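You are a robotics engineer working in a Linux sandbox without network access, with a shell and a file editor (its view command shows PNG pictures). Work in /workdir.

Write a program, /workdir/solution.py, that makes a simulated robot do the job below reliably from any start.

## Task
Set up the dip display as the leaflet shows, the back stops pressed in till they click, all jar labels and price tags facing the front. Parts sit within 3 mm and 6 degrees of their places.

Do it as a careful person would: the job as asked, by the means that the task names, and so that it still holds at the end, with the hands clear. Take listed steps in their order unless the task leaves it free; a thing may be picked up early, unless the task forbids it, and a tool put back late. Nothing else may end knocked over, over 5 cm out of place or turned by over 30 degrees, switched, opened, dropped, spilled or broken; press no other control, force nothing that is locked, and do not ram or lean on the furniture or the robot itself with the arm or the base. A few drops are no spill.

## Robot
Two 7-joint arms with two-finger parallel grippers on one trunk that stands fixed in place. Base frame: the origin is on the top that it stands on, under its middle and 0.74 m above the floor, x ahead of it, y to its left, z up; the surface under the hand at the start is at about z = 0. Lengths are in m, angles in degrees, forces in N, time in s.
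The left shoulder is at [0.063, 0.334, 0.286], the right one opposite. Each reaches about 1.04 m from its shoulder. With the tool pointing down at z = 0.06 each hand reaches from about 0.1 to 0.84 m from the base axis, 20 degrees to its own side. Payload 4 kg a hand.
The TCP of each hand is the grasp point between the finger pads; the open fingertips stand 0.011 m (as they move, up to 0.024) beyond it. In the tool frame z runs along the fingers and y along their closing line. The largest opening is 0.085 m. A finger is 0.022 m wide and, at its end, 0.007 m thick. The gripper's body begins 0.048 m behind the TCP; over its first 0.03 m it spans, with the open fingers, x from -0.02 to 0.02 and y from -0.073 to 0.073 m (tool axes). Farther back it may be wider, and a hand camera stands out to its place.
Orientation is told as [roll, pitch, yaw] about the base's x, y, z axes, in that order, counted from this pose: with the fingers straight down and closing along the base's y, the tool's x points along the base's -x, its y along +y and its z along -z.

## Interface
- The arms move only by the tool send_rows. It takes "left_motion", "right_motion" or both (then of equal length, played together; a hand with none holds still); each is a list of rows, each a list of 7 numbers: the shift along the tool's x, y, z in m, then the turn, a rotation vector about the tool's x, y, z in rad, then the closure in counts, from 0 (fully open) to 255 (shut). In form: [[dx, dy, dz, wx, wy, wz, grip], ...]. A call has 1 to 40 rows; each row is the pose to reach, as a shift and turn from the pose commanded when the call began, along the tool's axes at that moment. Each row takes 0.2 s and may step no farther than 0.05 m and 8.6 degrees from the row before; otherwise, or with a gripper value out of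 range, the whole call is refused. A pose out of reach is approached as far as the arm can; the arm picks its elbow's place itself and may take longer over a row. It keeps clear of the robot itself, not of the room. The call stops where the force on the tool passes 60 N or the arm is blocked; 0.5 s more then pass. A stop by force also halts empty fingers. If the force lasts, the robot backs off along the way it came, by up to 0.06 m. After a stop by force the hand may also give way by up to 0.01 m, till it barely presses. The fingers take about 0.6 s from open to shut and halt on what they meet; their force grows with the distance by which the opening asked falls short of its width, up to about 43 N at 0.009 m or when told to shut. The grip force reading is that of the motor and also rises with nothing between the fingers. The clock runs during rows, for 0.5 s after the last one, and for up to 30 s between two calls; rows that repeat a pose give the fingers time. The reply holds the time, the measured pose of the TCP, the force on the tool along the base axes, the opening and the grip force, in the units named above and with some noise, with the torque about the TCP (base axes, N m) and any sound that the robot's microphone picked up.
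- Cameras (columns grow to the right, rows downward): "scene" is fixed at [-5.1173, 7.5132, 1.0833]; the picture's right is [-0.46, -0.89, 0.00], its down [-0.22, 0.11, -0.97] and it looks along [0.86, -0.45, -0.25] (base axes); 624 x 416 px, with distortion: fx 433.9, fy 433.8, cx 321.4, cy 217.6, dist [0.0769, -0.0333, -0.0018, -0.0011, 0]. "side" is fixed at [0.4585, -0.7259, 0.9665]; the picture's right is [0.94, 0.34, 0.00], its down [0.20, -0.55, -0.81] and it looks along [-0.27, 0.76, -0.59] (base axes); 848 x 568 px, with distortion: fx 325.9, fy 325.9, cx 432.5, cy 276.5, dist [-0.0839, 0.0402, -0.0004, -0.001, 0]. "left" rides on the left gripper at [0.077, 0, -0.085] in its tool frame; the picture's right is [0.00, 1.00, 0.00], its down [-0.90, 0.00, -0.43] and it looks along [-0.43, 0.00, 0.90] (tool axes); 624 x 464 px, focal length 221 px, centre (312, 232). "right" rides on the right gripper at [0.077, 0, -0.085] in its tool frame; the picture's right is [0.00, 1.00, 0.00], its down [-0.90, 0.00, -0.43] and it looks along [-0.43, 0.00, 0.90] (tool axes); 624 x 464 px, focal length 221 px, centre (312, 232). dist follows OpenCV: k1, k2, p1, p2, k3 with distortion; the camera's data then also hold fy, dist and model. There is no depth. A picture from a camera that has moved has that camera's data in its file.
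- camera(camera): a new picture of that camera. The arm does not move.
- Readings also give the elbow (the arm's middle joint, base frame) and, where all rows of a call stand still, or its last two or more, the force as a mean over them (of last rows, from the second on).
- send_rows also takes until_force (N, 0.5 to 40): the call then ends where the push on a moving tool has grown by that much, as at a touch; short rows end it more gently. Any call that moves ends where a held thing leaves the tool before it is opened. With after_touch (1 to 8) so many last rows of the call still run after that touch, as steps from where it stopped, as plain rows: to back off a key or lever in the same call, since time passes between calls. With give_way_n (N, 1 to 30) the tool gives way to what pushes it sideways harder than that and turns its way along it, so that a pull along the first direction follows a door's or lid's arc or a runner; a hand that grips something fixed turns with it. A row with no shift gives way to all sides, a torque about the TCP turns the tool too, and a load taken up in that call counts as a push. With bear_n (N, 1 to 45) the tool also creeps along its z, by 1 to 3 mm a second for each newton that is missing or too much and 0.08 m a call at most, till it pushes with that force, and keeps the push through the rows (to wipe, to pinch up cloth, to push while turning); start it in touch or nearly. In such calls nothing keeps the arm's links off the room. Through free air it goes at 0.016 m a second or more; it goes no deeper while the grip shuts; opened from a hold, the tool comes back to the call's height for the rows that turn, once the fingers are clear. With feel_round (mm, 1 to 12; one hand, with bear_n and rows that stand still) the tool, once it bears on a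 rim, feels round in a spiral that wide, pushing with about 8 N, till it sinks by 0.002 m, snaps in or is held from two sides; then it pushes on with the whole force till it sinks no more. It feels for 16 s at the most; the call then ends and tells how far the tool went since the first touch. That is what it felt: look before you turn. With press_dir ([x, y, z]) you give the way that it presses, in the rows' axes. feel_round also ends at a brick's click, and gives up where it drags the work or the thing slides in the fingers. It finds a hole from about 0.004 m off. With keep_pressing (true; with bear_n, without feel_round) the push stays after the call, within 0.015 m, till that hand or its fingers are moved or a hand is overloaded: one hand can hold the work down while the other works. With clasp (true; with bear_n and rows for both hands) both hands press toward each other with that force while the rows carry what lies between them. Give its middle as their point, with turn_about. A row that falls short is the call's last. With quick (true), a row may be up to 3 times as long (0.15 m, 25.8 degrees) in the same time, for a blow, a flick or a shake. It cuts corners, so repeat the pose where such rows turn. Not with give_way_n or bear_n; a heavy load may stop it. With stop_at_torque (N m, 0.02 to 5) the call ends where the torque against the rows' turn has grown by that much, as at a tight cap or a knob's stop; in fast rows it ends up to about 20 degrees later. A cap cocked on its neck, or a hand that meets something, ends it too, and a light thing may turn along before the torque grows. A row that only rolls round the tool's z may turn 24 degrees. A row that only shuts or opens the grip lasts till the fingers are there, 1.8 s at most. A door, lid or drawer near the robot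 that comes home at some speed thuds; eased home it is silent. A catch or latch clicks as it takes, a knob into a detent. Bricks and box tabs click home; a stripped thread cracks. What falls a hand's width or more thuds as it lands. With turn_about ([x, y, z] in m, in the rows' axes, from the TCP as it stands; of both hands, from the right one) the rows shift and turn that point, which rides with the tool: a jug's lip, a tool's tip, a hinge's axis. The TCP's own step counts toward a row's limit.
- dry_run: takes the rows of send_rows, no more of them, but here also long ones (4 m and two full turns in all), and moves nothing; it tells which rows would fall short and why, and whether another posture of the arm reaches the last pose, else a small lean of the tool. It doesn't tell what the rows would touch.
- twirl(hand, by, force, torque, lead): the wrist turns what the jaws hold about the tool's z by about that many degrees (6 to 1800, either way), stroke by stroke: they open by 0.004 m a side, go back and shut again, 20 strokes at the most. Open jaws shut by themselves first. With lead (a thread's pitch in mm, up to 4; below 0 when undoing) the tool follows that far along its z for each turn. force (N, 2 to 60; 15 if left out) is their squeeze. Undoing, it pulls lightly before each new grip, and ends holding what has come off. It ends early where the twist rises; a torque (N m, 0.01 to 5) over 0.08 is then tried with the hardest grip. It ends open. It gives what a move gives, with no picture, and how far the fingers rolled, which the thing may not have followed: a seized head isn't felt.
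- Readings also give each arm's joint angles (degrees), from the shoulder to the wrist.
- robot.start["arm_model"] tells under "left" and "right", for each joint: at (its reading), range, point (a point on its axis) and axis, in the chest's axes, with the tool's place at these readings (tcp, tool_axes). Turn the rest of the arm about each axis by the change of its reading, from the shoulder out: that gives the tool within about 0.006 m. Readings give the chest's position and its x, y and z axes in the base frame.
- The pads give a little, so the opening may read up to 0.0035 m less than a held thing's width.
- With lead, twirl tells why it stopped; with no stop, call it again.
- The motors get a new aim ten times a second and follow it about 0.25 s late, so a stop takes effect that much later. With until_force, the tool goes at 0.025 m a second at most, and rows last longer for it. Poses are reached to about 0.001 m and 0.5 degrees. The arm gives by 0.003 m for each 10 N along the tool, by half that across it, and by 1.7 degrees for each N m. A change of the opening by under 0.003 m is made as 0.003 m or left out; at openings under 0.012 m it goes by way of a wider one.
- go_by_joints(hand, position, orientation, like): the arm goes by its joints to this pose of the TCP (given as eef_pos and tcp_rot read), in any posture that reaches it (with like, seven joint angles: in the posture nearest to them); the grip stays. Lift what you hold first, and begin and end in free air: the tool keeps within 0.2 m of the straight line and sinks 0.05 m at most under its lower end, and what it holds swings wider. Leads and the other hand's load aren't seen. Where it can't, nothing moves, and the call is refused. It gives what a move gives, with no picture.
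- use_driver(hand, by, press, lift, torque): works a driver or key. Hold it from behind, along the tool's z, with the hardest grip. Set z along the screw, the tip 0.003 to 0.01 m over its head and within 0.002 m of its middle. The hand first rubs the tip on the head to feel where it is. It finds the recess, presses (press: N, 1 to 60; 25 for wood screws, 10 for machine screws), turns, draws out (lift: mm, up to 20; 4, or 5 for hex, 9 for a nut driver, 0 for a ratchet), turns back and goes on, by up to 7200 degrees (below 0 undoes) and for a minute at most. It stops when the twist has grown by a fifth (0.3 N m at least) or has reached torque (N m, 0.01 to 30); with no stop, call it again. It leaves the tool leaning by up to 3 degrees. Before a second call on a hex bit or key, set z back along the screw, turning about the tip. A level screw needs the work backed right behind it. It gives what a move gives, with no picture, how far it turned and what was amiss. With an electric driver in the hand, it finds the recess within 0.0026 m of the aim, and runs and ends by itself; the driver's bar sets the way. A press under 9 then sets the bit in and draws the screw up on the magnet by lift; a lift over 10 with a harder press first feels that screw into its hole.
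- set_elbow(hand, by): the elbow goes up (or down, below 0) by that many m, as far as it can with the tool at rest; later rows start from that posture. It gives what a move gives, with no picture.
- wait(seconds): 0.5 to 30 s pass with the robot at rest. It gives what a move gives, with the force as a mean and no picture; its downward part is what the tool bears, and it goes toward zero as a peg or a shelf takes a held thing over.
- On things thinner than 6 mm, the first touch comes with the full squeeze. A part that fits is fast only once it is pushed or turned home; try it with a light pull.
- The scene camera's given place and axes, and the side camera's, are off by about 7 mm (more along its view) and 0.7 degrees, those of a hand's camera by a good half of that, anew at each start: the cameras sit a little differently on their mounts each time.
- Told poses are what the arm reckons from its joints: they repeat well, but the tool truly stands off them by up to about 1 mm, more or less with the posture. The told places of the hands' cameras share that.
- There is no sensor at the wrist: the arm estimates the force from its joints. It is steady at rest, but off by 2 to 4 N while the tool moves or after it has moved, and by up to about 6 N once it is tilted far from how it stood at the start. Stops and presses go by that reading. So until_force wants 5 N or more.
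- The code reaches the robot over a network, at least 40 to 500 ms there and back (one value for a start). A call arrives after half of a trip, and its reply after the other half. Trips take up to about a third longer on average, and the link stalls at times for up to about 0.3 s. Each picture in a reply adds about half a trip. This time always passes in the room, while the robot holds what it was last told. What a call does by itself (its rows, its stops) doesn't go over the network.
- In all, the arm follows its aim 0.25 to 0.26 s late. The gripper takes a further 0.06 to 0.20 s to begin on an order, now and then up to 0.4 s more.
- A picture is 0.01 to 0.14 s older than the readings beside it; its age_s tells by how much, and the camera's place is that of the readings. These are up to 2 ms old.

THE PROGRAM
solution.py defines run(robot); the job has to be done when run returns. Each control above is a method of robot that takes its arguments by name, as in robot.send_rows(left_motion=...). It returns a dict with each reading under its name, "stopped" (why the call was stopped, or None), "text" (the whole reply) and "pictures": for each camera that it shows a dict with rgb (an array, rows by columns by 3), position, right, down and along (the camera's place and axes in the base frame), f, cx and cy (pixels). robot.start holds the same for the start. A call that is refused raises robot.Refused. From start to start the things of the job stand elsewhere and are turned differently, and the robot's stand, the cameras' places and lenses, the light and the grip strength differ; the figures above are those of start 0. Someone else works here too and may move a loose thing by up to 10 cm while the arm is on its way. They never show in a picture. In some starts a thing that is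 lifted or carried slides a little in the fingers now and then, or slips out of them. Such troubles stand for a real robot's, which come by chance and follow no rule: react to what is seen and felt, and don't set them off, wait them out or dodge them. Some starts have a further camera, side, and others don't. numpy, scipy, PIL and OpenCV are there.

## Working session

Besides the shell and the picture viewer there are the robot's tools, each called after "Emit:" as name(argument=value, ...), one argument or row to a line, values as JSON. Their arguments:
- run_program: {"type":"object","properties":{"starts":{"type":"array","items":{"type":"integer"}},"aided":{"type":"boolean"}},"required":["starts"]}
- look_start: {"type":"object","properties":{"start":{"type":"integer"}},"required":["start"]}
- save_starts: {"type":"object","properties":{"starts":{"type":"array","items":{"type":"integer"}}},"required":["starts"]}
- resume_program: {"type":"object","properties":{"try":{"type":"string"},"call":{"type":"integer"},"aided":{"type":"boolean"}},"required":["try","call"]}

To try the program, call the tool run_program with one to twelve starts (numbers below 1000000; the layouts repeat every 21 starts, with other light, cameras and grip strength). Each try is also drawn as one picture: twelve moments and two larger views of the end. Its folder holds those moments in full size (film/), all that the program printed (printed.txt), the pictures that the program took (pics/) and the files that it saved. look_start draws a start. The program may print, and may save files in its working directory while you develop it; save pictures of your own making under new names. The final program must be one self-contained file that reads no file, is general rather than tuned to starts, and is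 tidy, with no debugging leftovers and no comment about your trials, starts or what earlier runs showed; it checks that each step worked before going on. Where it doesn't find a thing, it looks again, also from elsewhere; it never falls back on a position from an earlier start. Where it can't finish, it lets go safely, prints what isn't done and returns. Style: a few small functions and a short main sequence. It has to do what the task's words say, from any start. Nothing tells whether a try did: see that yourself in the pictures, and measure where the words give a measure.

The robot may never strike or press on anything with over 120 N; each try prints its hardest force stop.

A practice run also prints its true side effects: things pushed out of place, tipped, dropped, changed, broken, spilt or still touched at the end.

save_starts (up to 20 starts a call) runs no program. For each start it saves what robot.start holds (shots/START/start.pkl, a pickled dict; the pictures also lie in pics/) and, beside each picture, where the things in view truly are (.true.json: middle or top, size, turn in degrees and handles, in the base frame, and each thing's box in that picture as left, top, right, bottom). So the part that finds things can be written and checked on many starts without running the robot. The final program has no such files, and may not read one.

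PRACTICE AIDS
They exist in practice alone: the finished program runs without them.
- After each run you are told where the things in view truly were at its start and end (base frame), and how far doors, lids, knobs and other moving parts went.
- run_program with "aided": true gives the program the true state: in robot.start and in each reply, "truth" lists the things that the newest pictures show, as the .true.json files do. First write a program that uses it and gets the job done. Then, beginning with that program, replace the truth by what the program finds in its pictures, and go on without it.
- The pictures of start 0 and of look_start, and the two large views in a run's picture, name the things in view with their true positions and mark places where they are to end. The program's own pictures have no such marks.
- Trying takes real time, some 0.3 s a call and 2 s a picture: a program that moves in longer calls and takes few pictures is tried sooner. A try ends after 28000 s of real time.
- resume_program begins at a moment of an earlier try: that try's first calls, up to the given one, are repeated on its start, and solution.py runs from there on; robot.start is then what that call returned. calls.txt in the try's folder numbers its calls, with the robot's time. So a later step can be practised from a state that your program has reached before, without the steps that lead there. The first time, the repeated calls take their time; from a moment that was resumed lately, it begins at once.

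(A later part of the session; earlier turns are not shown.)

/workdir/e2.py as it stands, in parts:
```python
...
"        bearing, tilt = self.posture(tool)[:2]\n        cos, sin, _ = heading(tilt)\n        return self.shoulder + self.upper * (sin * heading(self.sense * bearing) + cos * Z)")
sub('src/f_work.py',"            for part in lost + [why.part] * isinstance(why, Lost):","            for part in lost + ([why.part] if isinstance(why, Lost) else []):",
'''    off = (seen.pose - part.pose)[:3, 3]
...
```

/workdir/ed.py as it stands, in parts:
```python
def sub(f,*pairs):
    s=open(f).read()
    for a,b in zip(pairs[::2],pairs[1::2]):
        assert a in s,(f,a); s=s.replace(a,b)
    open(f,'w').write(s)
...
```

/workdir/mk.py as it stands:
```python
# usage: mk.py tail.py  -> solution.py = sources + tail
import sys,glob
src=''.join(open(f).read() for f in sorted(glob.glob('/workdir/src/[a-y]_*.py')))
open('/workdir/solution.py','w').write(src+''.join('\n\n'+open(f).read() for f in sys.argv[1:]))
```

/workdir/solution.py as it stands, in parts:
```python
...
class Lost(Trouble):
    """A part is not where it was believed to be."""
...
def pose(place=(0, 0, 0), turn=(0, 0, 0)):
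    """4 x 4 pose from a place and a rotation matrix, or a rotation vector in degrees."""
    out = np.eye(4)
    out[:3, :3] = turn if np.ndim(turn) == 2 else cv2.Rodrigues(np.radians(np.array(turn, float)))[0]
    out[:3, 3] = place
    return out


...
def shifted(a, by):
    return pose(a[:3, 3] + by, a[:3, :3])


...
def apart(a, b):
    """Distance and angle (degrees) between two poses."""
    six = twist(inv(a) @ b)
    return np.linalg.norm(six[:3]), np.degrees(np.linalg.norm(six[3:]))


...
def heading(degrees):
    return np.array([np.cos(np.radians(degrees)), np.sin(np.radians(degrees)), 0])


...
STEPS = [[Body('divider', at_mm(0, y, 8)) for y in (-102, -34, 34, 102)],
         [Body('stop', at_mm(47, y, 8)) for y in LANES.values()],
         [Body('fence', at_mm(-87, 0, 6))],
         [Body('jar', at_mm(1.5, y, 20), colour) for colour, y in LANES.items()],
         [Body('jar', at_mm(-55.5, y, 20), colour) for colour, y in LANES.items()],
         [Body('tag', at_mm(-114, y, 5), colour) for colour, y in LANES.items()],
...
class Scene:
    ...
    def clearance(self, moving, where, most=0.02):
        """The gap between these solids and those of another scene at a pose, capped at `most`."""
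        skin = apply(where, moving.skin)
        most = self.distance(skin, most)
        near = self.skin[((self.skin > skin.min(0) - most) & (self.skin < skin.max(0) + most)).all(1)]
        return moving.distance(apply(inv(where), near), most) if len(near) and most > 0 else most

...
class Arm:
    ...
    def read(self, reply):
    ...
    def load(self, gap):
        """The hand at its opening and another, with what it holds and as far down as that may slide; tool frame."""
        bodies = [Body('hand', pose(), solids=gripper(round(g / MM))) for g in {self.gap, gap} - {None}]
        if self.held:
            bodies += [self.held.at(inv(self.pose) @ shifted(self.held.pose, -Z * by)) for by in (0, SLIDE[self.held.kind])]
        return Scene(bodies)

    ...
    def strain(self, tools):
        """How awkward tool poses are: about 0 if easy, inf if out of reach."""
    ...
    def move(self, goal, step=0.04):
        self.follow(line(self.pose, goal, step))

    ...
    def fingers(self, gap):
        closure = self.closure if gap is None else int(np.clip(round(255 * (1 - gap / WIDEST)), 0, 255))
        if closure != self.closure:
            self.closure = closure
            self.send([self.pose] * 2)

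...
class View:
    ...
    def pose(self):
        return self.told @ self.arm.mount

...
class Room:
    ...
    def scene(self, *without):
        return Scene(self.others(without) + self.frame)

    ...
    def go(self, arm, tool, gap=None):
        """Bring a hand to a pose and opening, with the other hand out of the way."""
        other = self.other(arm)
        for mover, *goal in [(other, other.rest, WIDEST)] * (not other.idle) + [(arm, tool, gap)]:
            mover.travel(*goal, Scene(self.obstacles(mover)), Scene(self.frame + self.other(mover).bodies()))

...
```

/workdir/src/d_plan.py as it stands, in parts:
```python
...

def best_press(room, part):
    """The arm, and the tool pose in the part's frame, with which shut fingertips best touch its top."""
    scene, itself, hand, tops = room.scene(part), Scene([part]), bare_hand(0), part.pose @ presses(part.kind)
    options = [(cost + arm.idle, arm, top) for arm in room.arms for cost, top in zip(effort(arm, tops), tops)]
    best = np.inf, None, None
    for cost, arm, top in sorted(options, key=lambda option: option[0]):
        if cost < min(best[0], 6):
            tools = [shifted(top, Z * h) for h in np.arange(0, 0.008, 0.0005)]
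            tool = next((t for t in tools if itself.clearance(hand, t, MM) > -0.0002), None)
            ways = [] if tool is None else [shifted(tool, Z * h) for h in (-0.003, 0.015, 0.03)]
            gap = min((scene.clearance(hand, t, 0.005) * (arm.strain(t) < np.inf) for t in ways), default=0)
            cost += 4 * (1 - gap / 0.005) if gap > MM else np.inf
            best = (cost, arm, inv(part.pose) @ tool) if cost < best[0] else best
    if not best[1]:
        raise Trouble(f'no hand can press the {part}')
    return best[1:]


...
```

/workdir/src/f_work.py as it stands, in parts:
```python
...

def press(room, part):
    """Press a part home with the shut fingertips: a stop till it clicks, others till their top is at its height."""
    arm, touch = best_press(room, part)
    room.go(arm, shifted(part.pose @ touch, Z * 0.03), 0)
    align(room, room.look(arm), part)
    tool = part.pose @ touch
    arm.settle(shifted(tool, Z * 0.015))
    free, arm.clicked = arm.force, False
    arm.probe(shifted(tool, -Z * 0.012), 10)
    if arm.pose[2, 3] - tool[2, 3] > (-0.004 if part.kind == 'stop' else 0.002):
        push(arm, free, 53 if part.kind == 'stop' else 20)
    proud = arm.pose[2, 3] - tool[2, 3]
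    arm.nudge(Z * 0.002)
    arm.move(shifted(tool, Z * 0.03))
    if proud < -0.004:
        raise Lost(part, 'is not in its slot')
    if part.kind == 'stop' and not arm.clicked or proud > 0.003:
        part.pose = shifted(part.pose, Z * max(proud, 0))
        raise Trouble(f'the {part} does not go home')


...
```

```bash
cd /workdir && cat src/e_room.py src/e_s_find.py; cat tail_log.py; cat lg.sh; cat dev.py; cat ed.py; cat mkres.py; cat tools.py
```

```text
# ---------------------------------------------------------------- the room

TOP = (0, -0.8), (0.56, 0.8)
YAWS = range(-48, 49, 6)


def from_above(target, earlier=(), slant=0):
    """Rates a camera pose: it should see a point at this slant from above, and not as the earlier views did."""
    return lambda camera: (abs(angle(camera[:3, 3] - target, Z) - slant) / 15
                           - min((angle(camera[:3, 3] - target, v.pose[:3, 3] - target) for v in earlier), default=0) / 15)


class Room:
    """The robot and what it knows of the things round it."""

    def __init__(self, robot):
        self.robot, self.arms = robot, [Arm(robot, name) for name in ('left', 'right')]
        self.frame = [Body('trunk', pose())] + [Body('column', pose(arm.shoulder)) for arm in self.arms]
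        self.things = [TABLE, Body('backdrop', pose(X * 0.24))]
        self.banned, self.searching = set(), True

    def one(self, kind):
        return next(b for b in self.things if b.kind == kind)

    def others(self, bodies):
        return [b for b in self.things if b not in bodies]

    def group(self, body):
        """A body's holder with all that stands in it."""
        holder = body.holder or body
        return [holder] + [b for b in self.things if b.holder is holder]

    def scene(self, *without):
        return Scene(self.others(without) + self.frame)

    def other(self, arm):
        return self.arms[1 - self.arms.index(arm)]

    def holder_at(self, seat):
        return next((b for b in self.things if b.kind in SEATS and Scene([b]).distance(seat[None, :3, 3], 0.01) < MM), None)

    def free_seats(self, part):
        seats = [self.one(holder).pose @ seat.pose for holder in SEATS for seat in SEATS[holder] if seat.kind == part.kind]
        return [seat for seat in seats if all(apart(seat, b.pose)[0] > 0.02 for b in self.things if b.kind == part.kind)]

    def free_spots(self, part):
        """A few places on the table with much room round them."""
        scene, spots, best = self.scene(part, TABLE), grid_over((0.16, -0.44), (0.44, 0.44), 0.04).reshape(-1, 3), []
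        spaces = np.array([scene.distance(np.array([spot + Z * z for z in (0.005, 0.06)]), 0.11) for spot in spots])
        for k in np.argsort(np.abs(spots[:, 1]) / 10 - spaces):
            if spaces[k] > 0.05 and all(np.linalg.norm(spots[k] - other) > 0.1 for other in best):
                best.append(spots[k])
        return best[:3]

    def obstacles(self, arm):
        """What a hand keeps clear of on its way. Loose jars, and all that is still sought, may stand anywhere."""
        return self.others([arm.held]) + [Body('unknown' if self.searching else 'jar height', pose())]

    def go(self, arm, tool, gap=None):
        """Bring a hand to a pose and opening, with the other hand out of the way."""
        other = self.other(arm)
        for mover, *goal in [(other, other.rest, WIDEST)] * (not other.idle) + [(arm, tool, gap)]:
            mover.travel(*goal, Scene(self.obstacles(mover)), Scene(self.frame + self.other(mover).bodies()))

    def look(self, arm):
        picture = self.robot.camera(camera=arm.name)['pictures'][arm.name]
        return View(picture, arm, self.frame + arm.bodies()[:1] + self.other(arm).bodies())

    def peek(self, target, far, dislike, arms=None):
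        """Take a picture of a point from a good place."""
        options = [viewpoint(arm, target, far, Scene(self.obstacles(arm) + self.frame), dislike)
                   for arm in arms or self.arms]
        _, arm, tool = min(options, key=lambda o: o[0] + o[1].idle)
        if tool is None:
            raise Trouble('found no place to look from')
        self.go(arm, tool, WIDEST)
        return self.look(arm)

    def sweep(self, radius, bearings):
        """Pictures of the whole top from high above."""
        views = []
        for arm, bearing in itertools.product(self.arms, bearings):
            self.go(arm, arm.unchart([bearing * np.sign(arm.shoulder[1]), radius, 0.38, 0, 0, 0]), WIDEST)
            views.append(self.look(arm))
        return views

    def places(self, views, bodies, yaws, region=TOP, ground=TABLE):
        """Copies of bodies given about their origin at the few free places where the views best seem to show them."""
        taken = self.scene()
        trials = ([b.at(where @ b.pose) for b in bodies] for _, where in search(views, bodies, *region, yaws, ground))
        return itertools.islice((t for t in trials if taken.distance(np.array([b.middle for b in t]), 0.01) > 0.002 and (
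            not t[0].colour or t[0].colour == colour_of(views, t[0], self.things))), 4)

    def discover(self, views, bodies, yaws, most=3):
        """Add bodies to the things where the views show them; look from elsewhere if they don't."""
        for radius in (0.22, 0.4, None):
            best = 0.4, None
            for trial in self.places(views, bodies, yaws):
                clearest = sorted(views, key=lambda v: -clarity(v, trial, self.things))[:most]
                share, count = fit(clearest, trial, self.things, spreads((8, 8, 0), (0, 0, 4)), (7, 4, 2, 2))
                best = max(best, (share * count / (count + 20), trial), key=lambda option: option[0])
                if best[0] > 0.6:
                    break
            if found := best[1]:
                for part in found[1:]:
                    part.holder = found[0]
                self.things += found
                return found[0]
            if radius:
                views += self.sweep(radius, (-50, -10, 30, 70))
        raise Trouble(f'cannot find the {bodies[0]}')

    def survey(self):
        """Find the base, calibrate the hand cameras on it, then find all the parts."""
        self.go(self.arms[0], self.arms[0].rest)
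        views = self.sweep(0.3, (65, 15, -35))
        for arm in self.arms:
            white_balance(arm, [v for v in views if v.arm is arm])
        base = self.discover(views, [Body('base', pose())], YAWS, most=1)
        self.one('backdrop').pose = base.pose
        for arm in self.arms[::-1]:
            own = []
            for _ in range(4):
                own.append(self.peek(base.pose[:3, 3], 0.28, lambda camera: angle(camera[:3, 3] - base.pose[:3, 3], Z) / 20
                                     - min((apart(camera, v.pose)[1] for v in own), default=0) / 15, [arm]))
            views += own
        if calibrate(self.arms, views, base, [TABLE]) < 0.5:
            raise Trouble('the cameras do not make out the base')
        self.one('backdrop').pose = base.pose
        for holder in ('rack', 'board'):
            self.discover(views, [Body(holder, pose())] + SEATS[holder], YAWS)
        for colour in list(LANES) * 2:
            self.discover(views, [Body('jar', pose(), colour)], [0])
        self.searching = False

    def review(self, view, also=None):
        """Check that the loose jars near a view still stand where they did, and note what it shows of their labels."""
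        for jar in self.things:
            if jar.kind == 'jar' and (jar is also or not jar.holder) and apart(view.pose, jar.pose)[0] < 0.36:
                trial, others = jar.at(jar.pose), self.others([jar])
                share, count = fit([view], [trial], others, spreads((3, 3, 0), 0), (7, 4, 2))
                if count > 25 and (share < 0.3 or apart(trial.pose, jar.pose)[0] > 0.006):
                    raise Lost(jar, 'has been moved')
                if count > 25 and share > 0.55:
                    jar.label += label_profile(view, trial, others)

    def resting(self, views, part, region):
        """The (match, part) for the likeliest way in which a part has come to rest in a region."""
        trials = [part.at(seat) for seat in self.free_seats(part)]
        for ground, rest in itertools.product([b for b in self.things if b is TABLE or b.kind in SEATS], part.rests()):
            top, under = Z * ground.solids[0].corners[:, 2].max(), Scene([ground])
            yaws = [0] if part.kind == 'jar' and abs(rest[2, 2]) > 0.9 else range(0, 360, 15)
            if (under.low.min(0)[:2] < region[1]).all() and (under.high.max(0)[:2] > region[0]).all():
                found = self.places(views, [part.at(shifted(rest, top))], yaws, region, ground.at(pose()))
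                trials += [t for t, in found if under.distance(t.middle[None] * [1, 1, 0] + top, 0.04) < 0.03][:2]
        best = 0, 0, None
        for trial in trials:
            for spread in (spreads((6, 6, 0), (0, 0, 6)), spreads((3, 3, 4), (8, 8, 3))):
                share, count = fit(views, [trial], self.things, spread, (7, 4, 2, 2), pose(trial.middle))
                if count * (share - 0.4) > best[0] * 1.1 and abs(Scene(self.things).clearance(Scene([trial]), pose())) < 0.004:
                    best = count * (share - 0.4), share * count / (count + 20), trial.at(trial.pose)
        return best[1:]

    def refind(self, thing):
        """Look for a thing from several sides round the place where it was last, then everywhere."""
        group = self.group(thing) if thing.kind in SEATS else [thing]
        self.things, self.searching = self.others(group), True
        spot = thing.middle * [1, 1, 0]
        views = [self.peek(spot, 0.3, from_above(spot))]
        if thing.kind in SEATS:
            self.discover(views, [b.at(inv(thing.pose) @ b.pose) for b in group], YAWS)
        else:
            for radius in (0.3, 0.22, 0.4, None):
                region = TOP if len(views) > 1 else (spot[:2] - 0.14, spot[:2] + 0.14)
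                match, found = self.resting(views, thing, region)
                if found and not (match > 0.65 and found.kind == 'jar' and found.upright):
                    close = []
                    for _ in range(3):
                        close.append(self.peek(found.middle, 0.26, from_above(found.middle, close, 30)))
                    views += close
                    match, found = self.resting(close, thing, (found.middle[:2] - 0.06, found.middle[:2] + 0.06))
                if match > 0.45:
                    break
                if not radius:
                    raise Trouble(f'cannot find the {thing}')
                views += self.sweep(radius, (-35, 15, 65))
            self.things.append(found)
        self.searching = False
import sys, time, pickle, traceback, re
_run=run
class _Spy:
    def __init__(s,r): s.r=r; s.start=r.start; s.Refused=r.Refused; s.n=0; s.t=0; s.truth=[]; s.note=''
    def __getattr__(s,name):
        f=getattr(s.r,name)
        def call(**k):
            try: r=f(**k)
            except s.r.Refused as e: print('      !! refused',name,e); raise
            s.n+=1; s.t=r.get('t',s.t); s.last=r
            if 'truth' in r: s.truth=r['truth']
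            _T.write(f'--- {s.n} {name} {[(a,len(b) if isinstance(b,list) else b) for a,b in k.items()]}\n{r["text"]}\n')
            h='left' if 'left_motion' in k or k.get('hand')=='left' else 'right'
            snd=[l for l in r['text'].split('\n') if re.search('sound|heard|click|thud',l,re.I)]
            if name=='dry_run':
                if 'fall short' in r['text']: print(f'      #{s.n} dry',r['text'][:130].replace('\n',' | '))
            elif name!='camera' and (r.get('stopped') or snd or 'until_force' in k or 'feel_round' in k or name!='send_rows' or abs(r[h+'_ft_force'][2])>9):
                print(f'      #{s.n} t={s.t:.0f}',name,h,k.get('until_force',k.get('by','feel' if 'feel_round' in k else '')),np.round(np.array(r[h+'_eef_pos'])*1000,1),'F',r[h+'_ft_force'],'gap',r[h+'_finger_gap'],re.sub('the force on the tool changed.*','touch',r.get('stopped') or '').replace('; the commanded pose is now the measured one','')[:150],snd or '')
            return r
        return call
def _fmt(v):
    if isinstance(v,Move): return ' '.join(map(_fmt,v))
    if isinstance(v,Arm): return v.name
    if isinstance(v,Grasp): return 'grasp(w%d %s lean%.0f)'%(v.width*1000,np.round(v.pose[:3,3]*1000),angle(v.pose[:3,2],-Z))
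    if isinstance(v,Body): return '%s@%s/%.0f%s'%(v,np.round(v.pose[:3,3]*1000,1),yaw_of(v.pose),'' if v.pose[2,2]>0.999 else ' up%s'%v.pose[2,:3].round(2))
    if isinstance(v,np.ndarray) and v.shape==(3,): return str(np.round(v*1000,1))
    if isinstance(v,np.ndarray) and v.shape==(4,4): return '%s/%.1f'%(np.round(v[:3,3]*1000,1),yaw_of(v))
    if isinstance(v,(list,tuple)): return '['+' '.join(map(_fmt,v[:1] if v and isinstance(v[0],(Body,View)) else v[:5]))+']'
    if isinstance(v,(float,np.floating)): return '%.3g'%v
    if isinstance(v,(Room,View)) or callable(v): return ''
    return str(v)
_depth=[0]
def _trace(owner,name,enter=True):
    f=owner[name] if isinstance(owner,dict) else getattr(owner,name)
    def g(*a,**k):
        pre=' '*_depth[0]; c=time.process_time(); txt=' '.join(filter(None,map(_fmt,a)))
        if enter: print(f'{pre}> {name} #{_S.n} t={_S.t:.0f}',txt)
        _depth[0]+=1
        try: r=f(*a,**k)
        except Trouble as e: print(f'{pre}!! {name}: {type(e).__name__} {e}'); raise
        finally: _depth[0]-=1
        if r is not None or not enter: print(f'{pre}= {name}',txt if not enter else '','->',_fmt(r),'(%.1fs)'%(time.process_time()-c))
        return r
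    if isinstance(owner,dict): owner[name]=g
    else: setattr(owner,name,g)
_NAMES=dict(divider='divider',stop='stop',fence='fence',jar='jar',tag='price tag',flag='flag')
def _versus(b):
    c=(lambda S:apply(b.pose,(S.low.min(0)+S.high.max(0))/2))(Scene([b.at(pose())]))
    T=[t for t in _S.truth if _NAMES.get(b.kind,'?') in t['name'] and (b.colour or '') in t['name']]
    if not T: return None
    t=min(T,key=lambda t:np.linalg.norm(t['centre']-c)); off=90; m=180 if b.kind in TWO_FACED else 360
    return np.round((t['centre']-c)*1000,1),round((t['yaw']+off-yaw_of(b.pose)+m/2)%m-m/2,1),t['tilt']
_look=Room.look
def _look2(room,arm):
    v=_look(room,arm); v.n=_S.n; who=sys._getframe(1).f_code.co_name
    pickle.dump(dict(n=_S.n,who=who,arm=arm.name,pose=arm.pose,gap=arm.gap,mount=arm.mount,gain=arm.gain,told=v.told,f=v.f,centre=v.centre,truth=_S.truth,
        held=room.things.index(arm.held) if arm.held else None,blockers=[(b.kind,b.pose) for b in v.blockers],other_gap=room.other(arm).gap,
        things=[(b.kind,b.colour,b.pose,room.things.index(b.holder) if b.holder else None,SEATS['base'].index(b.seat) if b.seat else None) for b in room.things]),_L); _L.flush()
    out=[]
    if _S.truth:
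        for b in room.things:
            d=_versus(b) if b.kind in _NAMES else None
            if d and (b is arm.held or b is _S.part or 3<np.linalg.norm(d[0])<50 and b.kind=='jar'): out.append(f'{b}{"*" if b is arm.held else ""} true-est {d[0]} yaw {d[1]} tilt {d[2]}')
    print(' '*_depth[0]+f'look #{_S.n} {arm.name} ({who})','; '.join(out))
    return v
Room.look=_look2
def run(robot):
    global _S,_T,_L
    out=sys.stdout; sys.stdout=open('log.txt','w',buffering=1); _T=open('texts.txt','w',buffering=1); _L=open('looks.pkl','wb'); _S=_Spy(robot); _S.part=None
    np.set_printoptions(suppress=True,linewidth=200)
    G=globals()
    def remember(name,i):
        f=G[name]
        def g(*a,**k): _S.part=a[i]; return f(*a,**k)
        G[name]=g
    remember('pick',2); remember('face',1)
    for n in _ENTER:
        if n in G: _trace(G,n)
        elif hasattr(Room,n): _trace(Room,n)
        elif hasattr(Arm,n): _trace(Arm,n)
    for n in _EXIT:
        if n in G: _trace(G,n,False)
        elif hasattr(Room,n): _trace(Room,n,False)
    try: _run(_S)
    except Exception: traceback.print_exc(file=sys.stdout); print('CRASH',file=out)
    print('END t=%.0f cpu=%.0f calls=%d'%(_S.t,time.process_time(),_S.n))
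    sys.stdout.flush(); print(''.join(l for l in open('log.txt') if l.startswith(('Stopped','END','Mishap'))).replace('Mishap: ','')[:420],file=out); sys.stdout=out
_ENTER='fill pick put swing survey press refind set_aside check'.split()
_EXIT='discover resting calibrate next_move align face inspect check_label insert'.split()
#!/bin/bash
# lg.sh run from-regex [lines]: compact log
awk "/$2/{f=1} f" runs/$1*/log.txt | grep -v "^ *= align\|= inspect\|set_elbow" | sed 's/  */ /g; s/send_rows //; s/stopped in row [0-9]* ([a-z]* hand): //' | cut -c1-${4:-190} | head -${3:-40}
import glob, pickle, types, json, sys
from tools import mont, truth, ld
SRC=''.join(open(f).read() for f in sorted(glob.glob('/workdir/src/[a-y]_*.py')))
import os
if open('/workdir/built.py').read()!=SRC:
    open(f'/workdir/b{os.getpid()}.tmp','w').write(SRC); os.replace(f'/workdir/b{os.getpid()}.tmp','/workdir/built.py')
from built import *
TOOL_DOWN=np.diag([-1.,1,-1])
class FakeHand:
    def __init__(s,mount=None): s.mount=np.eye(4) if mount is None else mount
    def set(s,P,gap): s.pose=P; s.gap=gap; return s
    def body(s): return Body('hand',s.pose,solids=gripper(round(s.gap/MM)))
def oldview(f,hand):
    d=ld(f); return View(d['pic'],hand.set(pose(d['p'],d['R']),d['gap']))
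def true_world(s):
    T=truth(s); g=lambda n:[t for t in T if n in t['name']]
    W=[Body('table',pose())]
    def P(t): return pose([*t['centre'][:2],t['foot_top_z'][0]],Z*(t['yaw']+90))
    f=g('front fence')[0]; rack=pose([*f['centre'][:2],0],Z*f['yaw'])@pose([0,-0.072,0]); W.append(Body('rack',rack))
    W+=[Body('divider',rack@pose([0,y*MM,0.008])) for y in (-72,-36,0,36)]+[Body('fence',rack@pose([0,0.072,0.006],Z*90))]
    f=g('flag')[0]; board=pose([*f['centre'][:2],0],Z*f['yaw'])@pose([-0.030,0.115,0]); W.append(Body('board',board))
    W+=[Body('stop',board@pose([0.03,y*MM,0.006])) for y in (85,10,-65)]
    W+=[Body('tag',board@pose([-0.035,y*MM,0.005]),c) for y,c in zip((85,10,-65),('red','yellow','green'))]
    W+=[Body('flag',board@pose([0.03,-0.115,0.005],Z*90))]
    W+=[Body('jar',P(t),t['name'].split()[0]) for t in g('jar')]
    W.append(Body('base',pose([*BASES[s%21],0])))
    return W
BASES={0:(.29,.1),7:(.29,-.1),12:(.29,-.2),15:(.29,-.2)}
BASES.update({s:(.29,.2) for s in (2,3,4,6,8,9,11,17,19)}); BASES.update({s:(.24,.25) for s in (5,13,16)}); BASES.update({s:(.24,-.25) for s in (1,10,14,18)})
def overlay(v,bodies,scale=2,gamma=0.6):
    sc=Scene(bodies+[v.hand_body]); im=np.clip((v.rgb[...,::-1].clip(0,255)/255)**gamma*270,0,255).astype('u1'); im=cv2.resize(im,None,fx=scale,fy=scale,interpolation=cv2.INTER_CUBIC)
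    eye=v.pose[:3,3]
    for i,(s,b) in enumerate(zip(sc.solids,sc.owners)):
        if b.kind=='table': continue
        P=apply(b.pose,s.points); front=(sc.planes[i][:,:3]@eye+sc.planes[i][:,3]>0)[s.faces]
        n=sc.planes[i][:,:3][s.faces]; sharp=(n[:,0]*n[:,1]).sum(1)<0.9
        P=P[front.any(1)&(sharp|~front.all(1))]
        if not len(P): continue
        d,_,_=sc.cast(eye,unit(P-eye),np.full(len(P),i)); P=P[d>np.linalg.norm(P-eye,axis=1)-0.001]
        for u in v.pixels(P):
            if v.inside(u,0): cv2.circle(im,tuple((((u+0.5)*scale-0.5)*16).round().astype(int)),14,(255,0,255) if b.kind!='hand' else (0,255,0),-1,cv2.LINE_AA,4)
    return im
LANES=dict(red=68,yellow=0,green=-68)
def goals(W):
    g=lambda k,c=None:[b for b in W if b.kind==k and (c is None or b.colour==c)]
    B=g('base')[0].pose; at=lambda x,y,z:B@pose(np.array([x,y,z])*MM)
    out=[(b,at(0,y,8)) for b,y in zip(g('divider'),(-102,-34,34,102))]
    out+=[(b,at(47,y,10)) for b,y in zip(g('stop'),(68,0,-68))]+[(g('fence')[0],at(-87,0,6))]
    for k,x in enumerate((1.5,-55.5)): out+=[(g('jar',c)[k],at(x,y,20)) for c,y in LANES.items()]
    out+=[(g('tag',c)[0],at(-114,y,4)) for c,y in LANES.items()]+[(g('flag')[0],at(80,0,5))]
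    return out
def arms_of(s):
    R=types.SimpleNamespace(start=ld(f'/workdir/shots/{s}/start.pkl')); return [Arm(R,n) for n in ('left','right')]
def fixed(W,arms):
    B=[b for b in W if b.kind=='base'][0]
    return [Body('backdrop',B.pose),Body('trunk',pose())]+[Body('column',pose(a.shoulder)) for a in arms]
class FakeRoom:
    def __init__(s,k):
        s.things=true_world(k); s.arms=arms_of(k); f=fixed(s.things,s.arms); s.things.append(f[0]); s.frame=f[1:]; s.banned=set()
        s.homes={'stop':[b.pose for b in s.things if b.kind=='stop']}; s.G=[(b.kind,b.colour,g) for b,g in goals(s.things)]
    def goals(s): return s.G
    def scene(s,part=None): return Scene([b for b in s.things+s.frame if b is not part])
def rack_parts(): return [Body('rack',pose())]+[Body('divider',pose([0,y*MM,0.008])) for y in (-72,-36,0,36)]+[Body('fence',pose([0,0.072,0.006],Z*90))]
def board_parts(): return [Body('board',pose())]+[Body('stop',pose([0.03,y*MM,0.006])) for y in (85,10,-65)]+[Body('tag',pose([-0.035,y*MM,0.005]),c) for y,c in zip((85,10,-65),('red','yellow','green'))]+[Body('flag',pose([0.03,-0.115,0.005],Z*90))]
def load_survey(f):
    k,V=ld(f); arms=arms_of(k); A={a.name:a for a in arms}; fr=[Body('trunk',pose())]+[Body('column',pose(a.shoulder)) for a in arms]; out=[]
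    for d in V:
        v=View(d['pic'],A[d['arm']],fr+[Body('hand',d['pose'],solids=gripper(round(d['gap']/MM)))]); v.tag=d['tag']; out.append(v)
    return k,arms,out
def err(a,b):
    t=twist(inv(a)@b); return np.r_[t[:3]*1000,np.degrees(t[3:])].round(1)
def show(v,bodies,others,scale=2,reach=2):
    im=np.clip((v.rgb[...,::-1].clip(0,255)/255)**0.8*265,0,255).astype('u1'); im=cv2.resize(im,None,fx=scale,fy=scale,interpolation=cv2.INTER_CUBIC)
    e=Edges(v,bodies,others,reach); U=v.pixels(e.points); m=np.abs(((U-e.found)*e.across).sum(1))
    for u,s,d in zip(U,e.strong,m): cv2.circle(im,tuple((((u+0.5)*scale-0.5)*16).round().astype(int)),int(7*scale),(0,255,0) if s and d<1 else (255,0,255) if s else (0,0,255),-1,cv2.LINE_AA,4)
    return im
def looks(run):
    run=run if run.startswith('runs') else glob.glob(f'/workdir/runs/{run}*')[0]; out={}; f=open(run+'/looks.pkl','rb')
    F=sorted((x for x in glob.glob(run+'/pics/*.png') if '/000_' not in x),key=lambda x:int(x.split('/')[-1].split('_')[0]))
    while True:
        try: d=pickle.load(f); d['run']=run; d['file']=F[len(out)] if F else None; out[d['n']]=d
        except Exception: return out
def restore(d):
    "-> view, things, held"
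    rgb=cv2.imread(d['file'])[...,::-1]; T=d['told']
    pic=dict(rgb=rgb,position=T[:3,3],right=T[:3,0],down=T[:3,1],along=T[:3,2],f=d['f'],cx=d['centre'][0]+.5,cy=d['centre'][1]+.5)
    gaps=iter((d['gap'],d['other_gap']))
    B=[Body(k,p,solids=gripper(round(next(gaps)/MM)) if k=='hand' else None) for k,p in d['blockers']]
    v=View(pic,types.SimpleNamespace(mount=d['mount'],gain=d['gain'],pose=d['pose'],name=d['arm']),B)
    W=[TABLE if k=='table' else Body(k,p,c) for k,c,p,_,_ in d['things']]
    for b,(_,_,_,h,s) in zip(W,d['things']): b.holder=None if h is None else W[h]; b.seat=None if s is None or isinstance(s,bool) else SEATS['base'][s]
    return v,W,(None if d['held'] is None else W[d['held']])
def wire(v,bodies,W,scale=3,gamma=0.55,box=None):
    sc=Scene(W+v.blockers); im=np.clip((v.rgb[...,::-1].clip(0,255)/255)**gamma*270,0,255).astype('u1'); im=cv2.resize(im,None,fx=scale,fy=scale,interpolation=cv2.INTER_CUBIC)
    eye=v.pose[:3,3]
    for i,(s,b) in enumerate(zip(sc.solids,sc.owners)):
        if b not in bodies: continue
        P=apply(b.pose,s.points); front=(sc.planes[i][:,:3]@eye+sc.planes[i][:,3]>0)[s.faces]
        n=sc.planes[i][:,:3][s.faces]; sharp=(n[:,0]*n[:,1]).sum(1)<0.9
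        P=P[front.any(1)&(sharp|~front.all(1))]
        if not len(P): continue
        d,_,_=sc.cast(eye,unit(P-eye),np.full(len(P),i)); P=P[d>np.linalg.norm(P-eye,axis=1)-0.001]
        for u in v.pixels(P):
            if v.inside(u,0): cv2.circle(im,tuple((((u+0.5)*scale-0.5)*16).round().astype(int)),18,(255,0,255),-1,cv2.LINE_AA,4)
    return im if box is None else im[box[1]*scale:box[3]*scale,box[0]*scale:box[2]*scale]
def survey_views(run):
    "views of the survey with freshly calibrated mounts, the world after the survey, true jars"
    L=looks(run); ns=list(L)
    sv=[n for n in ns if L[n]['who'] in ('sweep','peek') and any(k=='unknown' for k,*_ in L[n]['things'])]
    after=[n for n in ns if n>sv[-1]]; _,W,_=restore(L[after[0]]); V=[]
    A={a:types.SimpleNamespace(mount=np.eye(4),gain=[L[n]['gain'] for n in ns if L[n]['arm']==a][-1],name=a) for a in ('left','right')}
    for n in sv:
        v,w,_=restore(L[n]); v.arm=A[L[n]['arm']]; v.n=n; v.who=L[n]['who']; V.append(v)
        if v.who=='peek' and not hasattr(A['left'],'base'): A['left'].base=[b for b in w if b.kind=='base'][0]
    base=A['left'].base
    m=calibrate(list(A.values()),V[:16],base,[TABLE,Body('trunk',pose())]); print(np.round(m,2),*[err(np.eye(4),A[a].mount) for a in A],err(np.eye(4),base.pose))
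    T={tuple(t['centre']):t for n in sv for t in L[n]['truth']}
    return V,W,list(T.values())
def sub(f,*pairs):
    s=open(f).read()
    for a,b in zip(pairs[::2],pairs[1::2]):
        assert a in s,(f,a); s=s.replace(a,b)
    open(f,'w').write(s)
def cut(f,a,b,new):
    s=open(f).read(); i=s.index(a); j=s.index(b,i+1) if b else len(s); open(f,'w').write(s[:i]+new+s[j:])
# usage: mkres.py run n [tails...]: solution.py that goes on from look n of a run
import sys,pickle,base64,os,glob
from dev import looks, ld
run,n=sys.argv[1],int(sys.argv[2]); L=looks(run); d=L[n]
cal={x['arm']:(x['mount'],x['gain']) for k,x in L.items() if k<=n}
st=ld('shots/%d/start.pkl'%(int(d['run'].split('start')[1])%21%20))
blob=base64.b64encode(pickle.dumps(dict(things=d['things'],cal=cal,model=st['arm_model'],chest=st['chest position']))).decode()
open('tail_res.py','w').write(f'''import pickle,base64
_ST=pickle.loads(base64.b64decode({blob!r}))
def _restore(room):
    W=[TABLE if k=='table' else Body(k,p,c) for k,c,p,_,_ in _ST['things']]
    for b,(_,_,_,h,s) in zip(W,_ST['things']): b.holder=None if h is None else W[h]; b.seat=None if s is None else SEATS['base'][s]
    room.things=W; room.searching=False
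    for a in room.arms: a.mount,a.gain=_ST['cal'][a.name]; a.closure=int(np.clip(round(255*(1-a.gap/WIDEST)),0,255))
Room.survey=_restore
_complete=complete
def complete(room,steps):
    if empty(room,sum(steps,[])): _complete(room,steps)
_init=Room.__init__
def _init2(s,robot):
    robot.start.setdefault('arm_model',_ST['model']); robot.start.setdefault('chest position',_ST['chest']); _init(s,robot)
Room.__init__=_init2
''')
os.system('python mk.py tail_res.py '+' '.join(sys.argv[3:])+' tail_log.py')
k=list(L).index(n); calls=[l for l in open(d['run']+'/calls.txt') if 'camera' in l]; print(d['run'],calls[k][:80])
import json, glob, pickle, numpy as np, cv2
def truth(s):
    out=[]
    for f in glob.glob(f'/workdir/shots/{s}/pics/*.true.json'):
        for t in json.load(open(f))['things']:
            if not any(t['name']==u['name'] and t['centre']==u['centre'] for u in out): out.append(t)
    return sorted(out,key=lambda t:(t['name'],t['centre'][1]))
def mont(files,out,cols=2,scale=1.0,rot=False,crop=None):
    ims=[]
    for f in files:
        a=cv2.imread(f) if isinstance(f,str) else f
        if crop: a=a[crop[1]:crop[3],crop[0]:crop[2]]
        if rot: a=a[::-1,::-1]
        a=cv2.resize(a,None,fx=scale,fy=scale,interpolation=cv2.INTER_CUBIC if scale>1 else cv2.INTER_AREA)
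        ims.append(a)
    h=max(a.shape[0] for a in ims); w=max(a.shape[1] for a in ims)
    ims=[np.pad(a,((0,h-a.shape[0]),(0,w-a.shape[1]),(0,0))) for a in ims]
    while len(ims)%cols: ims.append(np.zeros_like(ims[0]))
    cv2.imwrite(out,np.vstack([np.hstack(ims[i:i+cols]) for i in range(0,len(ims),cols)]))
def ray(p,uv): 
    return p['along']+p['right']*(uv[0]-p['cx'])/p['f']+p['down']*(uv[1]-p['cy'])/p['f']
def back(p,uv,z):
    d=ray(p,uv); return p['position']+d*(z-p['position'][2])/d[2]
def tri(obs):
    A=np.zeros((3,3)); b=np.zeros(3)
    for p,uv in obs:
        d=ray(p,uv); d/=np.linalg.norm(d); M=np.eye(3)-np.outer(d,d); A+=M; b+=M@p['position']
    return np.linalg.solve(A,b)
def ld(f): return pickle.load(open(f,'rb'))
np.set_printoptions(precision=4,suppress=True,linewidth=200)
def proj(p,P):
    q=np.asarray(P)-p['position']; z=q@p['along']
    return np.stack([q@p['right']/z*p['f']+p['cx'],q@p['down']/z*p['f']+p['cy']],-1)
def rectify(p,c,half,res,z,yaw=0):
    X,Y=np.meshgrid(np.arange(half[0],-half[0],-res),np.arange(half[1],-half[1],-res),indexing='ij')
    cs,sn=np.cos(np.radians(yaw)),np.sin(np.radians(yaw))
    uv=proj(p,np.stack([c[0]+cs*X-sn*Y,c[1]+sn*X+cs*Y,0*X+z],-1)).astype('f4')
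    return cv2.remap(p['rgb'],uv[...,0],uv[...,1],cv2.INTER_CUBIC)[...,::-1].copy()
def grid(im,half,res,step=0.01):
    for k in np.arange(-round(half[0]/step),round(half[0]/step)+1):
        v=int(round((half[0]-k*step)/res)); cv2.line(im,(0,v),(8 if k%5 else 20,v),(0,255,255),1)
    for k in np.arange(-round(half[1]/step),round(half[1]/step)+1):
        u=int(round((half[1]-k*step)/res)); cv2.line(im,(u,0),(u,8 if k%5 else 20),(0,255,255),1)
    return im
```

```bash
cd /workdir && ls runs | tail -8; d=$(ls -d runs/023*start26); grep -n "Mishap" $d/log.txt; grep -n -B32 -A30 "Mishap" $d/log.txt | sed 's/  */ /g; s/send_rows //' | cut -c1-260
```

```text
019_start22
020_start22
020_start26
021_start45
022_start22
022_start26
023_start22
023_start26
366:Mishap: the right hand finds no way: it found no way there; nothing moved
334- = inspect stop@[286.3 250. 6.3]/0 -> [0.8 0.4 0.6] (0.1s)
335- = inspect stop@[286.3 182. 6.5]/0 -> [-1.2 0.7 4.5] (0.1s)
336- = inspect red jar@[183.9 318. 18.6]/0 -> [-0.2 -0. -0. ] (0.0s)
337- = inspect yellow jar@[240.9 250.1 18.5]/0 -> [ 0.9 0.4 -0. ] (0.0s)
338- = inspect green jar@[240.9 182.1 18.7]/0 -> [ 0.7 -0.3 -0. ] (0.0s)
339- = inspect red jar@[240.9 318.1 18.3]/0 -> [ 0.1 0. -0. ] (0.0s)
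340- = inspect yellow jar@[183.9 250. 18.7]/0 -> [-0.3 0.9 -0. ] (0.0s)
341- = inspect green jar@[183.9 182. 18.9]/0 -> [ 0.4 0.7 -0. ] (0.0s)
342-> fill #607 t=787 red tag@[-114. 68. 5.]/0
343- = next_move red tag@[127. 46.4 6.4]/-10 [125.3 318. 3.8]/0.0 -> 6.69 red tag@[127. 46.4 6.4]/-10 right grasp(w56 [ 9. -1. 55.] lean24) [125.3 318. 3.8]/0.0 (2.8s)
344- > pick #607 t=787 right red tag@[127. 46.4 6.4]/-10 grasp(w56 [ 9. -1. 55.] lean24)
345- look #612 right (pick) red tag true-est [-1.1 0.7 -1.4] yaw -0.1 tilt 0
346- = align red tag@[127. 46.4 6.4]/-10 -> [-0.7 1.7 -2. ]/-0.3 (0.1s)
347- #614 t=798 right 10 [135.5 44.6 58.9] F [1.4, -0.7, 1.1] gap 0.0611 
348- > put #619 t=804 right [125.3 318. 3.8]/0.0
349- #623 t=812 right 12 [139.1 316.8 90.5] F [0.3, -1.0, 0.7] gap 0.0564 
350- look #624 right (put) red tag* true-est [0.2 0.7 1.3] yaw 0.7 tilt 0
351- = align base@[239.3 250. -1.5]/0 -> [-1.7 1. -1.3]/-0.3 (0.2s)
352- #629 t=817 right 12 [135.1 317.5 67. ] F [2.5, -5.3, 7.2] gap 0.0564 
353- #631 t=821 right feel [135.3 317.2 59. ] F [1.1, 0.1, 1.3] gap 0.0564 stopped in row 3 (right hand): it sank and bears again, or is held from two sides 
354- = insert right [134.4 317.6 62.4]/-5.2 0.004 -> None (0.0s)
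355- > press #633 t=823 red tag@[125. 318.4 3.6]/-0
356- #634 dry right hand would fall short: row 6 (row 6: the arm would meet the robot's body; short by 0.04 m and 0.0 degrees; no clear posture 
357- #635 dry right hand would fall short: row 6 (row 6: the arm would meet the robot's body; short by 0.004 m and 0.0 degrees; no clear posture
358- #636 dry right hand would fall short: row 9, 10, 11 (row 9: the arm would meet the robot's body; short by 0.027 m and 2.0 degrees; no clear
359- #637 dry right hand would fall short: row 11 (row 11: the arm would meet the robot's body; short by 0.038 m and 0.0 degrees; no clear postu
360- #638 dry right hand would fall short: row 12 (row 12: the arm would meet the robot's body; short by 0.004 m and 0.0 degrees; no clear postu
361- > swing #638 t=823 right [132.2 291.3 100.3]/2.4 0
362- !! refused go_by_joints it found no way there; nothing moved
363- !! swing: Trouble the right hand finds no way: it found no way there; nothing moved
364- !! press: Trouble the right hand finds no way: it found no way there; nothing moved
365-!! fill: Trouble the right hand finds no way: it found no way there; nothing moved
366:Mishap: the right hand finds no way: it found no way there; nothing moved
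367-> fill #640 t=829 red tag@[-114. 68. 5.]/0
368- = next_move red tag@[125. 318.4 3.6]/-0 [125. 318.4 3.6]/-0.2 -> 16.6 red tag@[125. 318.4 3.6]/-0 right grasp(w56 [ 9. -1. 55.] lean24) [125. 318.4 3.6]/-0.2 (67.6s)
369- > pick #640 t=829 right red tag@[125. 318.4 3.6]/-0 grasp(w56 [ 9. -1. 55.] lean24)
370- look #645 right (pick) red jar true-est [ 2.3 -1.1 1.6] yaw 0.2 tilt 0; yellow jar true-est [2.6 1.2 1.9] yaw -0.8 tilt 0; green jar true-est [2.9 0.2 1.9] yaw -0.8 tilt 0
371- = align red tag@[125. 318.4 3.6]/-0 -> [ 1. -0.8 0.7]/0.2 (0.2s)
372- #647 t=865 right 10 [134.4 316.8 57.3] F [1.8, -1.3, 0.2] gap 0.0611 
373- > put #652 t=871 right [125. 318.4 3.6]/-0.2
374- look #654 right (put) red tag* true-est [1.1 0.5 1.6] yaw 0.1 tilt 0; red jar true-est [ 2.3 -1. 2.1] yaw 0.1 tilt 0; yellow jar true-est [2.4 1. 2.2] yaw -0.9 tilt 0; green jar true-est [2.4 0. 2. ] yaw -0.9 tilt 0
375- = align base@[238.9 249.9 -2.2]/-0 -> [-1.2 1. -0.4]/-0.3 (0.1s)
376- #659 t=877 right 12 [133.9 317.2 63. ] F [1.7, -3.6, 0.8] gap 0.0564 
377- = insert right [134.5 317.9 62.7]/-5.4 0.004 -> None (0.0s)
378- > press #661 t=879 red tag@[125.3 318.8 4. ]/-1
379- look #667 right (press) red tag true-est [ 0.6 -0.7 1. ] yaw 0.5 tilt 0; yellow jar true-est [2.3 1.3 2. ] yaw -0.7 tilt 0; green jar true-est [2.7 0.3 2.1] yaw -0.7 tilt 0
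380- = align red tag@[125.3 318.8 4. ]/-1 -> [ 1.7 -0.9 1.2]/0.2 (0.1s)
381- #669 t=889 right 10 [133.1 292.4 70.3] F [1.6, -1.4, 1.3] gap 0.0 stopped in row 6 (right hand): touch 
382-> fill #671 t=891 yellow tag@[-114. 0. 5.]/0
383- = next_move yellow tag@[113.3 -26.4 4.6]/-10 [125.6 250. 3.5]/-0.1 -> 3.97 yellow tag@[113.3 -26.4 4.6]/-10 right grasp(w56 [ 4. 0. 52.] lean9) [125.6 250. 3.5]/-0.1 (2.3s)
384- > pick #671 t=891 right yellow tag@[113.3 -26.4 4.6]/-10 grasp(w56 [ 4. 0. 52.] lean9)
385- look #677 right (pick) yellow tag true-est [ 0.6 -0.5 0.4] yaw 0.1 tilt 0
386- = align yellow tag@[113.3 -26.4 4.6]/-10 -> [ 0.5 -0.5 0.1]/0.2 (0.1s)
387- #679 t=902 right 10 [118.3 -26.8 57.1] F [1.0, -0.4, 0.1] gap 0.0611 
388- > put #684 t=907 right [125.6 250. 3.5]/-0.1
389- #688 t=919 right 12 [132.2 249.5 87.9] F [0.6, -1.3, -0.8] gap 0.0561 
390- look #689 right (put) yellow tag* true-est [ 0.2 -0.3 0.5] yaw 0.0 tilt 0
391- = align base@[239.6 249.8 -1.8]/-0 -> [ 0.1 -0.5 -0.8]/0.1 (0.2s)
392- #694 t=925 right 12 [130.4 249.5 61.6] F [0.6, 0.6, -0.6] gap 0.0561 
393- = insert right [129.7 249.7 61.6]/-0.0 0.0065 -> None (0.0s)
394- > press #696 t=927 yellow tag@[125.2 249.7 3.7]/0
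395- look #702 right (press) yellow tag true-est [0.7 0.3 1.3] yaw -0.0 tilt 0
396- = align yellow tag@[125.2 249.7 3.7]/0 -> [0.3 0.2 1. ]/0.0 (0.2s)
```

```bash
cd /workdir && d=$(ls -d runs/023*start26); awk '/^--- 633 /,/^--- 640 /' $d/texts.txt | cut -c1-420 | grep -v "^left\|chest\|torque\|grip_force" ; awk '/^--- 661 /,/^--- 667 /' $d/texts.txt | cut -c1-300 | grep  "^---\|right_eef\|right_tcp\|fall\|reach"
```

```text
--- 633 send_rows [('right_motion', 3)]
t: 823.1
right_eef_pos: [0.154, 0.3153, 0.0998]
right_tcp_rot: [0.2, -24.5, 175.2]
right_ft_force: [0.2, -1.2, 0.3]
right_finger_gap: 0.0611
right_joint angles: [64.0, 64.5, -21.0, 44.7, -5.2, 77.5, -77.7]
right_elbow: [0.2311, 0.0081, 0.4689]
right joints allow a turn about the tool's z of: [50.0, -40.0]
--- 634 dry_run [('right_motion', 6)]
right hand would fall short: row 6 (row 6: the arm would meet the robot's body; short by 0.04 m and 0.0 degrees; no clear posture reaches the last pose from here; it does with the tool turned by [14.0, 1.0, -4.0] degrees about the base axes)
--- 635 dry_run [('right_motion', 6)]
right hand would fall short: row 6 (row 6: the arm would meet the robot's body; short by 0.004 m and 0.0 degrees; no clear posture reaches the last pose from here; it does with the tool turned by [14.0, 1.0, -4.0] degrees about the base axes)
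--- 636 dry_run [('right_motion', 11)]
right hand would fall short: row 9, 10, 11 (row 9: the arm would meet the robot's body; short by 0.027 m and 2.0 degrees; no clear posture reaches the last pose from here; it does with the tool turned by [14.0, 1.0, -4.0] degrees about the base axes)
--- 637 dry_run [('right_motion', 11)]
right hand would fall short: row 11 (row 11: the arm would meet the robot's body; short by 0.038 m and 0.0 degrees; no clear posture reaches the last pose from here; it does with the tool turned by [14.0, 1.0, -4.0] degrees about the base axes)
--- 638 dry_run [('right_motion', 12)]
right hand would fall short: row 12 (row 12: the arm would meet the robot's body; short by 0.004 m and 0.0 degrees; no clear posture reaches the last pose from here; it does with the tool turned by [14.0, 1.0, -4.0] degrees about the base axes)
--- 639 send_rows [('right_motion', 4)]
t: 827.2
right_eef_pos: [0.153, 0.3157, 0.2402]
right_tcp_rot: [0.2, -24.3, 175.2]
right_ft_force: [-1.0, -0.7, -0.9]
right_finger_gap: 0.0611
right_joint angles: [66.4, 59.8, -20.5, 27.9, -6.5, 97.4, -83.1]
right_elbow: [0.2099, -0.0001, 0.5001]
right joints allow a turn about the tool's z of: [40.0, -40.0]
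--- 640 send_rows [('right_motion', 2)]
--- 661 send_rows [('right_motion', 3)]
right_eef_pos: [0.152, 0.3159, 0.1039]
right_tcp_rot: [-0.3, -23.7, 174.7]
--- 662 dry_run [('right_motion', 6)]
every row is in reach
--- 663 send_rows [('right_motion', 1)]
right_eef_pos: [0.1515, 0.3154, 0.1412]
right_tcp_rot: [-0.3, -23.7, 174.7]
--- 664 send_rows [('right_motion', 2)]
right_eef_pos: [0.152, 0.3158, 0.1408]
right_tcp_rot: [-0.4, -23.7, 174.7]
--- 665 send_rows [('right_motion', 3)]
right_eef_pos: [0.1323, 0.2913, 0.1395]
right_tcp_rot: [-17.4, -16.8, -177.8]
--- 666 send_rows [('right_motion', 1)]
right_eef_pos: [0.1319, 0.292, 0.1011]
right_tcp_rot: [-17.8, -17.2, -177.7]
--- 667 camera [('camera', 'right')]
```

```bash
cd /workdir && cat > e3.py <<'EOF'
from ed import *
sub('src/d_plan.py',
'''def best_press(room, part):
    """The arm, and the tool pose in the part's frame, with which shut fingertips best touch its top."""''',
'''def best_press(room, part, failed):
    """The arm, and the tool pose in the part's frame, with which shut fingertips best touch its top; unlike those that failed."""''',
'''        if cost < min(best[0], 6):
''','''        if cost < min(best[0], 7) and all(apart(top, part.pose @ tool)[1] > 25 for tool in failed):
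''')
sub('src/f_work.py',
'''    arm, touch = best_press(room, part)
    room.go(arm, shifted(part.pose @ touch, Z * 0.03), 0)
''','''    arm, touch = reach_top(room, part)
''',
'''def press(room, part):''',
'''def reach_top(room, part):
    """Bring shut fingertips over a part; the arm, and the tool pose in the part's frame at which they touch it."""
    failed = []
    while True:
        arm, touch = best_press(room, part, failed)
        with contextlib.suppress(Trouble):
            room.go(arm, shifted(part.pose @ touch, Z * 0.03), 0)
            return arm, touch
        failed.append(touch)


def press(room, part):''')
EOF
python e3.py
cat > tail_drop.py <<'EOF'
STEPS[:] = [STEPS[3], STEPS[5]]
_pick0=pick; _dropped=set(); _rng=np.random.default_rng()
def pick(room,arm,part,grasp):
    _pick0(room,arm,part,grasp)
    if str(part) in _dropped or part.colour=='green' and part.kind=='jar': return
    _dropped.add(str(part))
    a=_rng.uniform(0,360)
    if part.kind=='jar':
        arm.move(shifted(arm.pose,Z*0.02))
        opts=[pose(arm.pose[:3,3],pose(turn=heading(a+d)*42)[:3,:3]@arm.pose[:3,:3]) for d in range(0,360,30)]
        sc=room.scene(part)
        arm.move(next((p for p in opts if arm.strain(p)<1 and sc.clearance(arm.load(0.085),p,0.02)>-0.01),arm.pose))
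    else:
        arm.move(shifted(arm.pose,Z*_rng.uniform(0.0,0.04)+heading(a)*_rng.uniform(0.004,0.015)))
    print('INJECT drop',part)
    arm.held=None; arm.fingers(arm.width+0.02)
    raise Lost(part,'was dropped on purpose')
EOF
python mk.py tail_drop.py tail_log.py && python -c "import ast;ast.parse(open('solution.py').read())"
```

```text
(no output)
```

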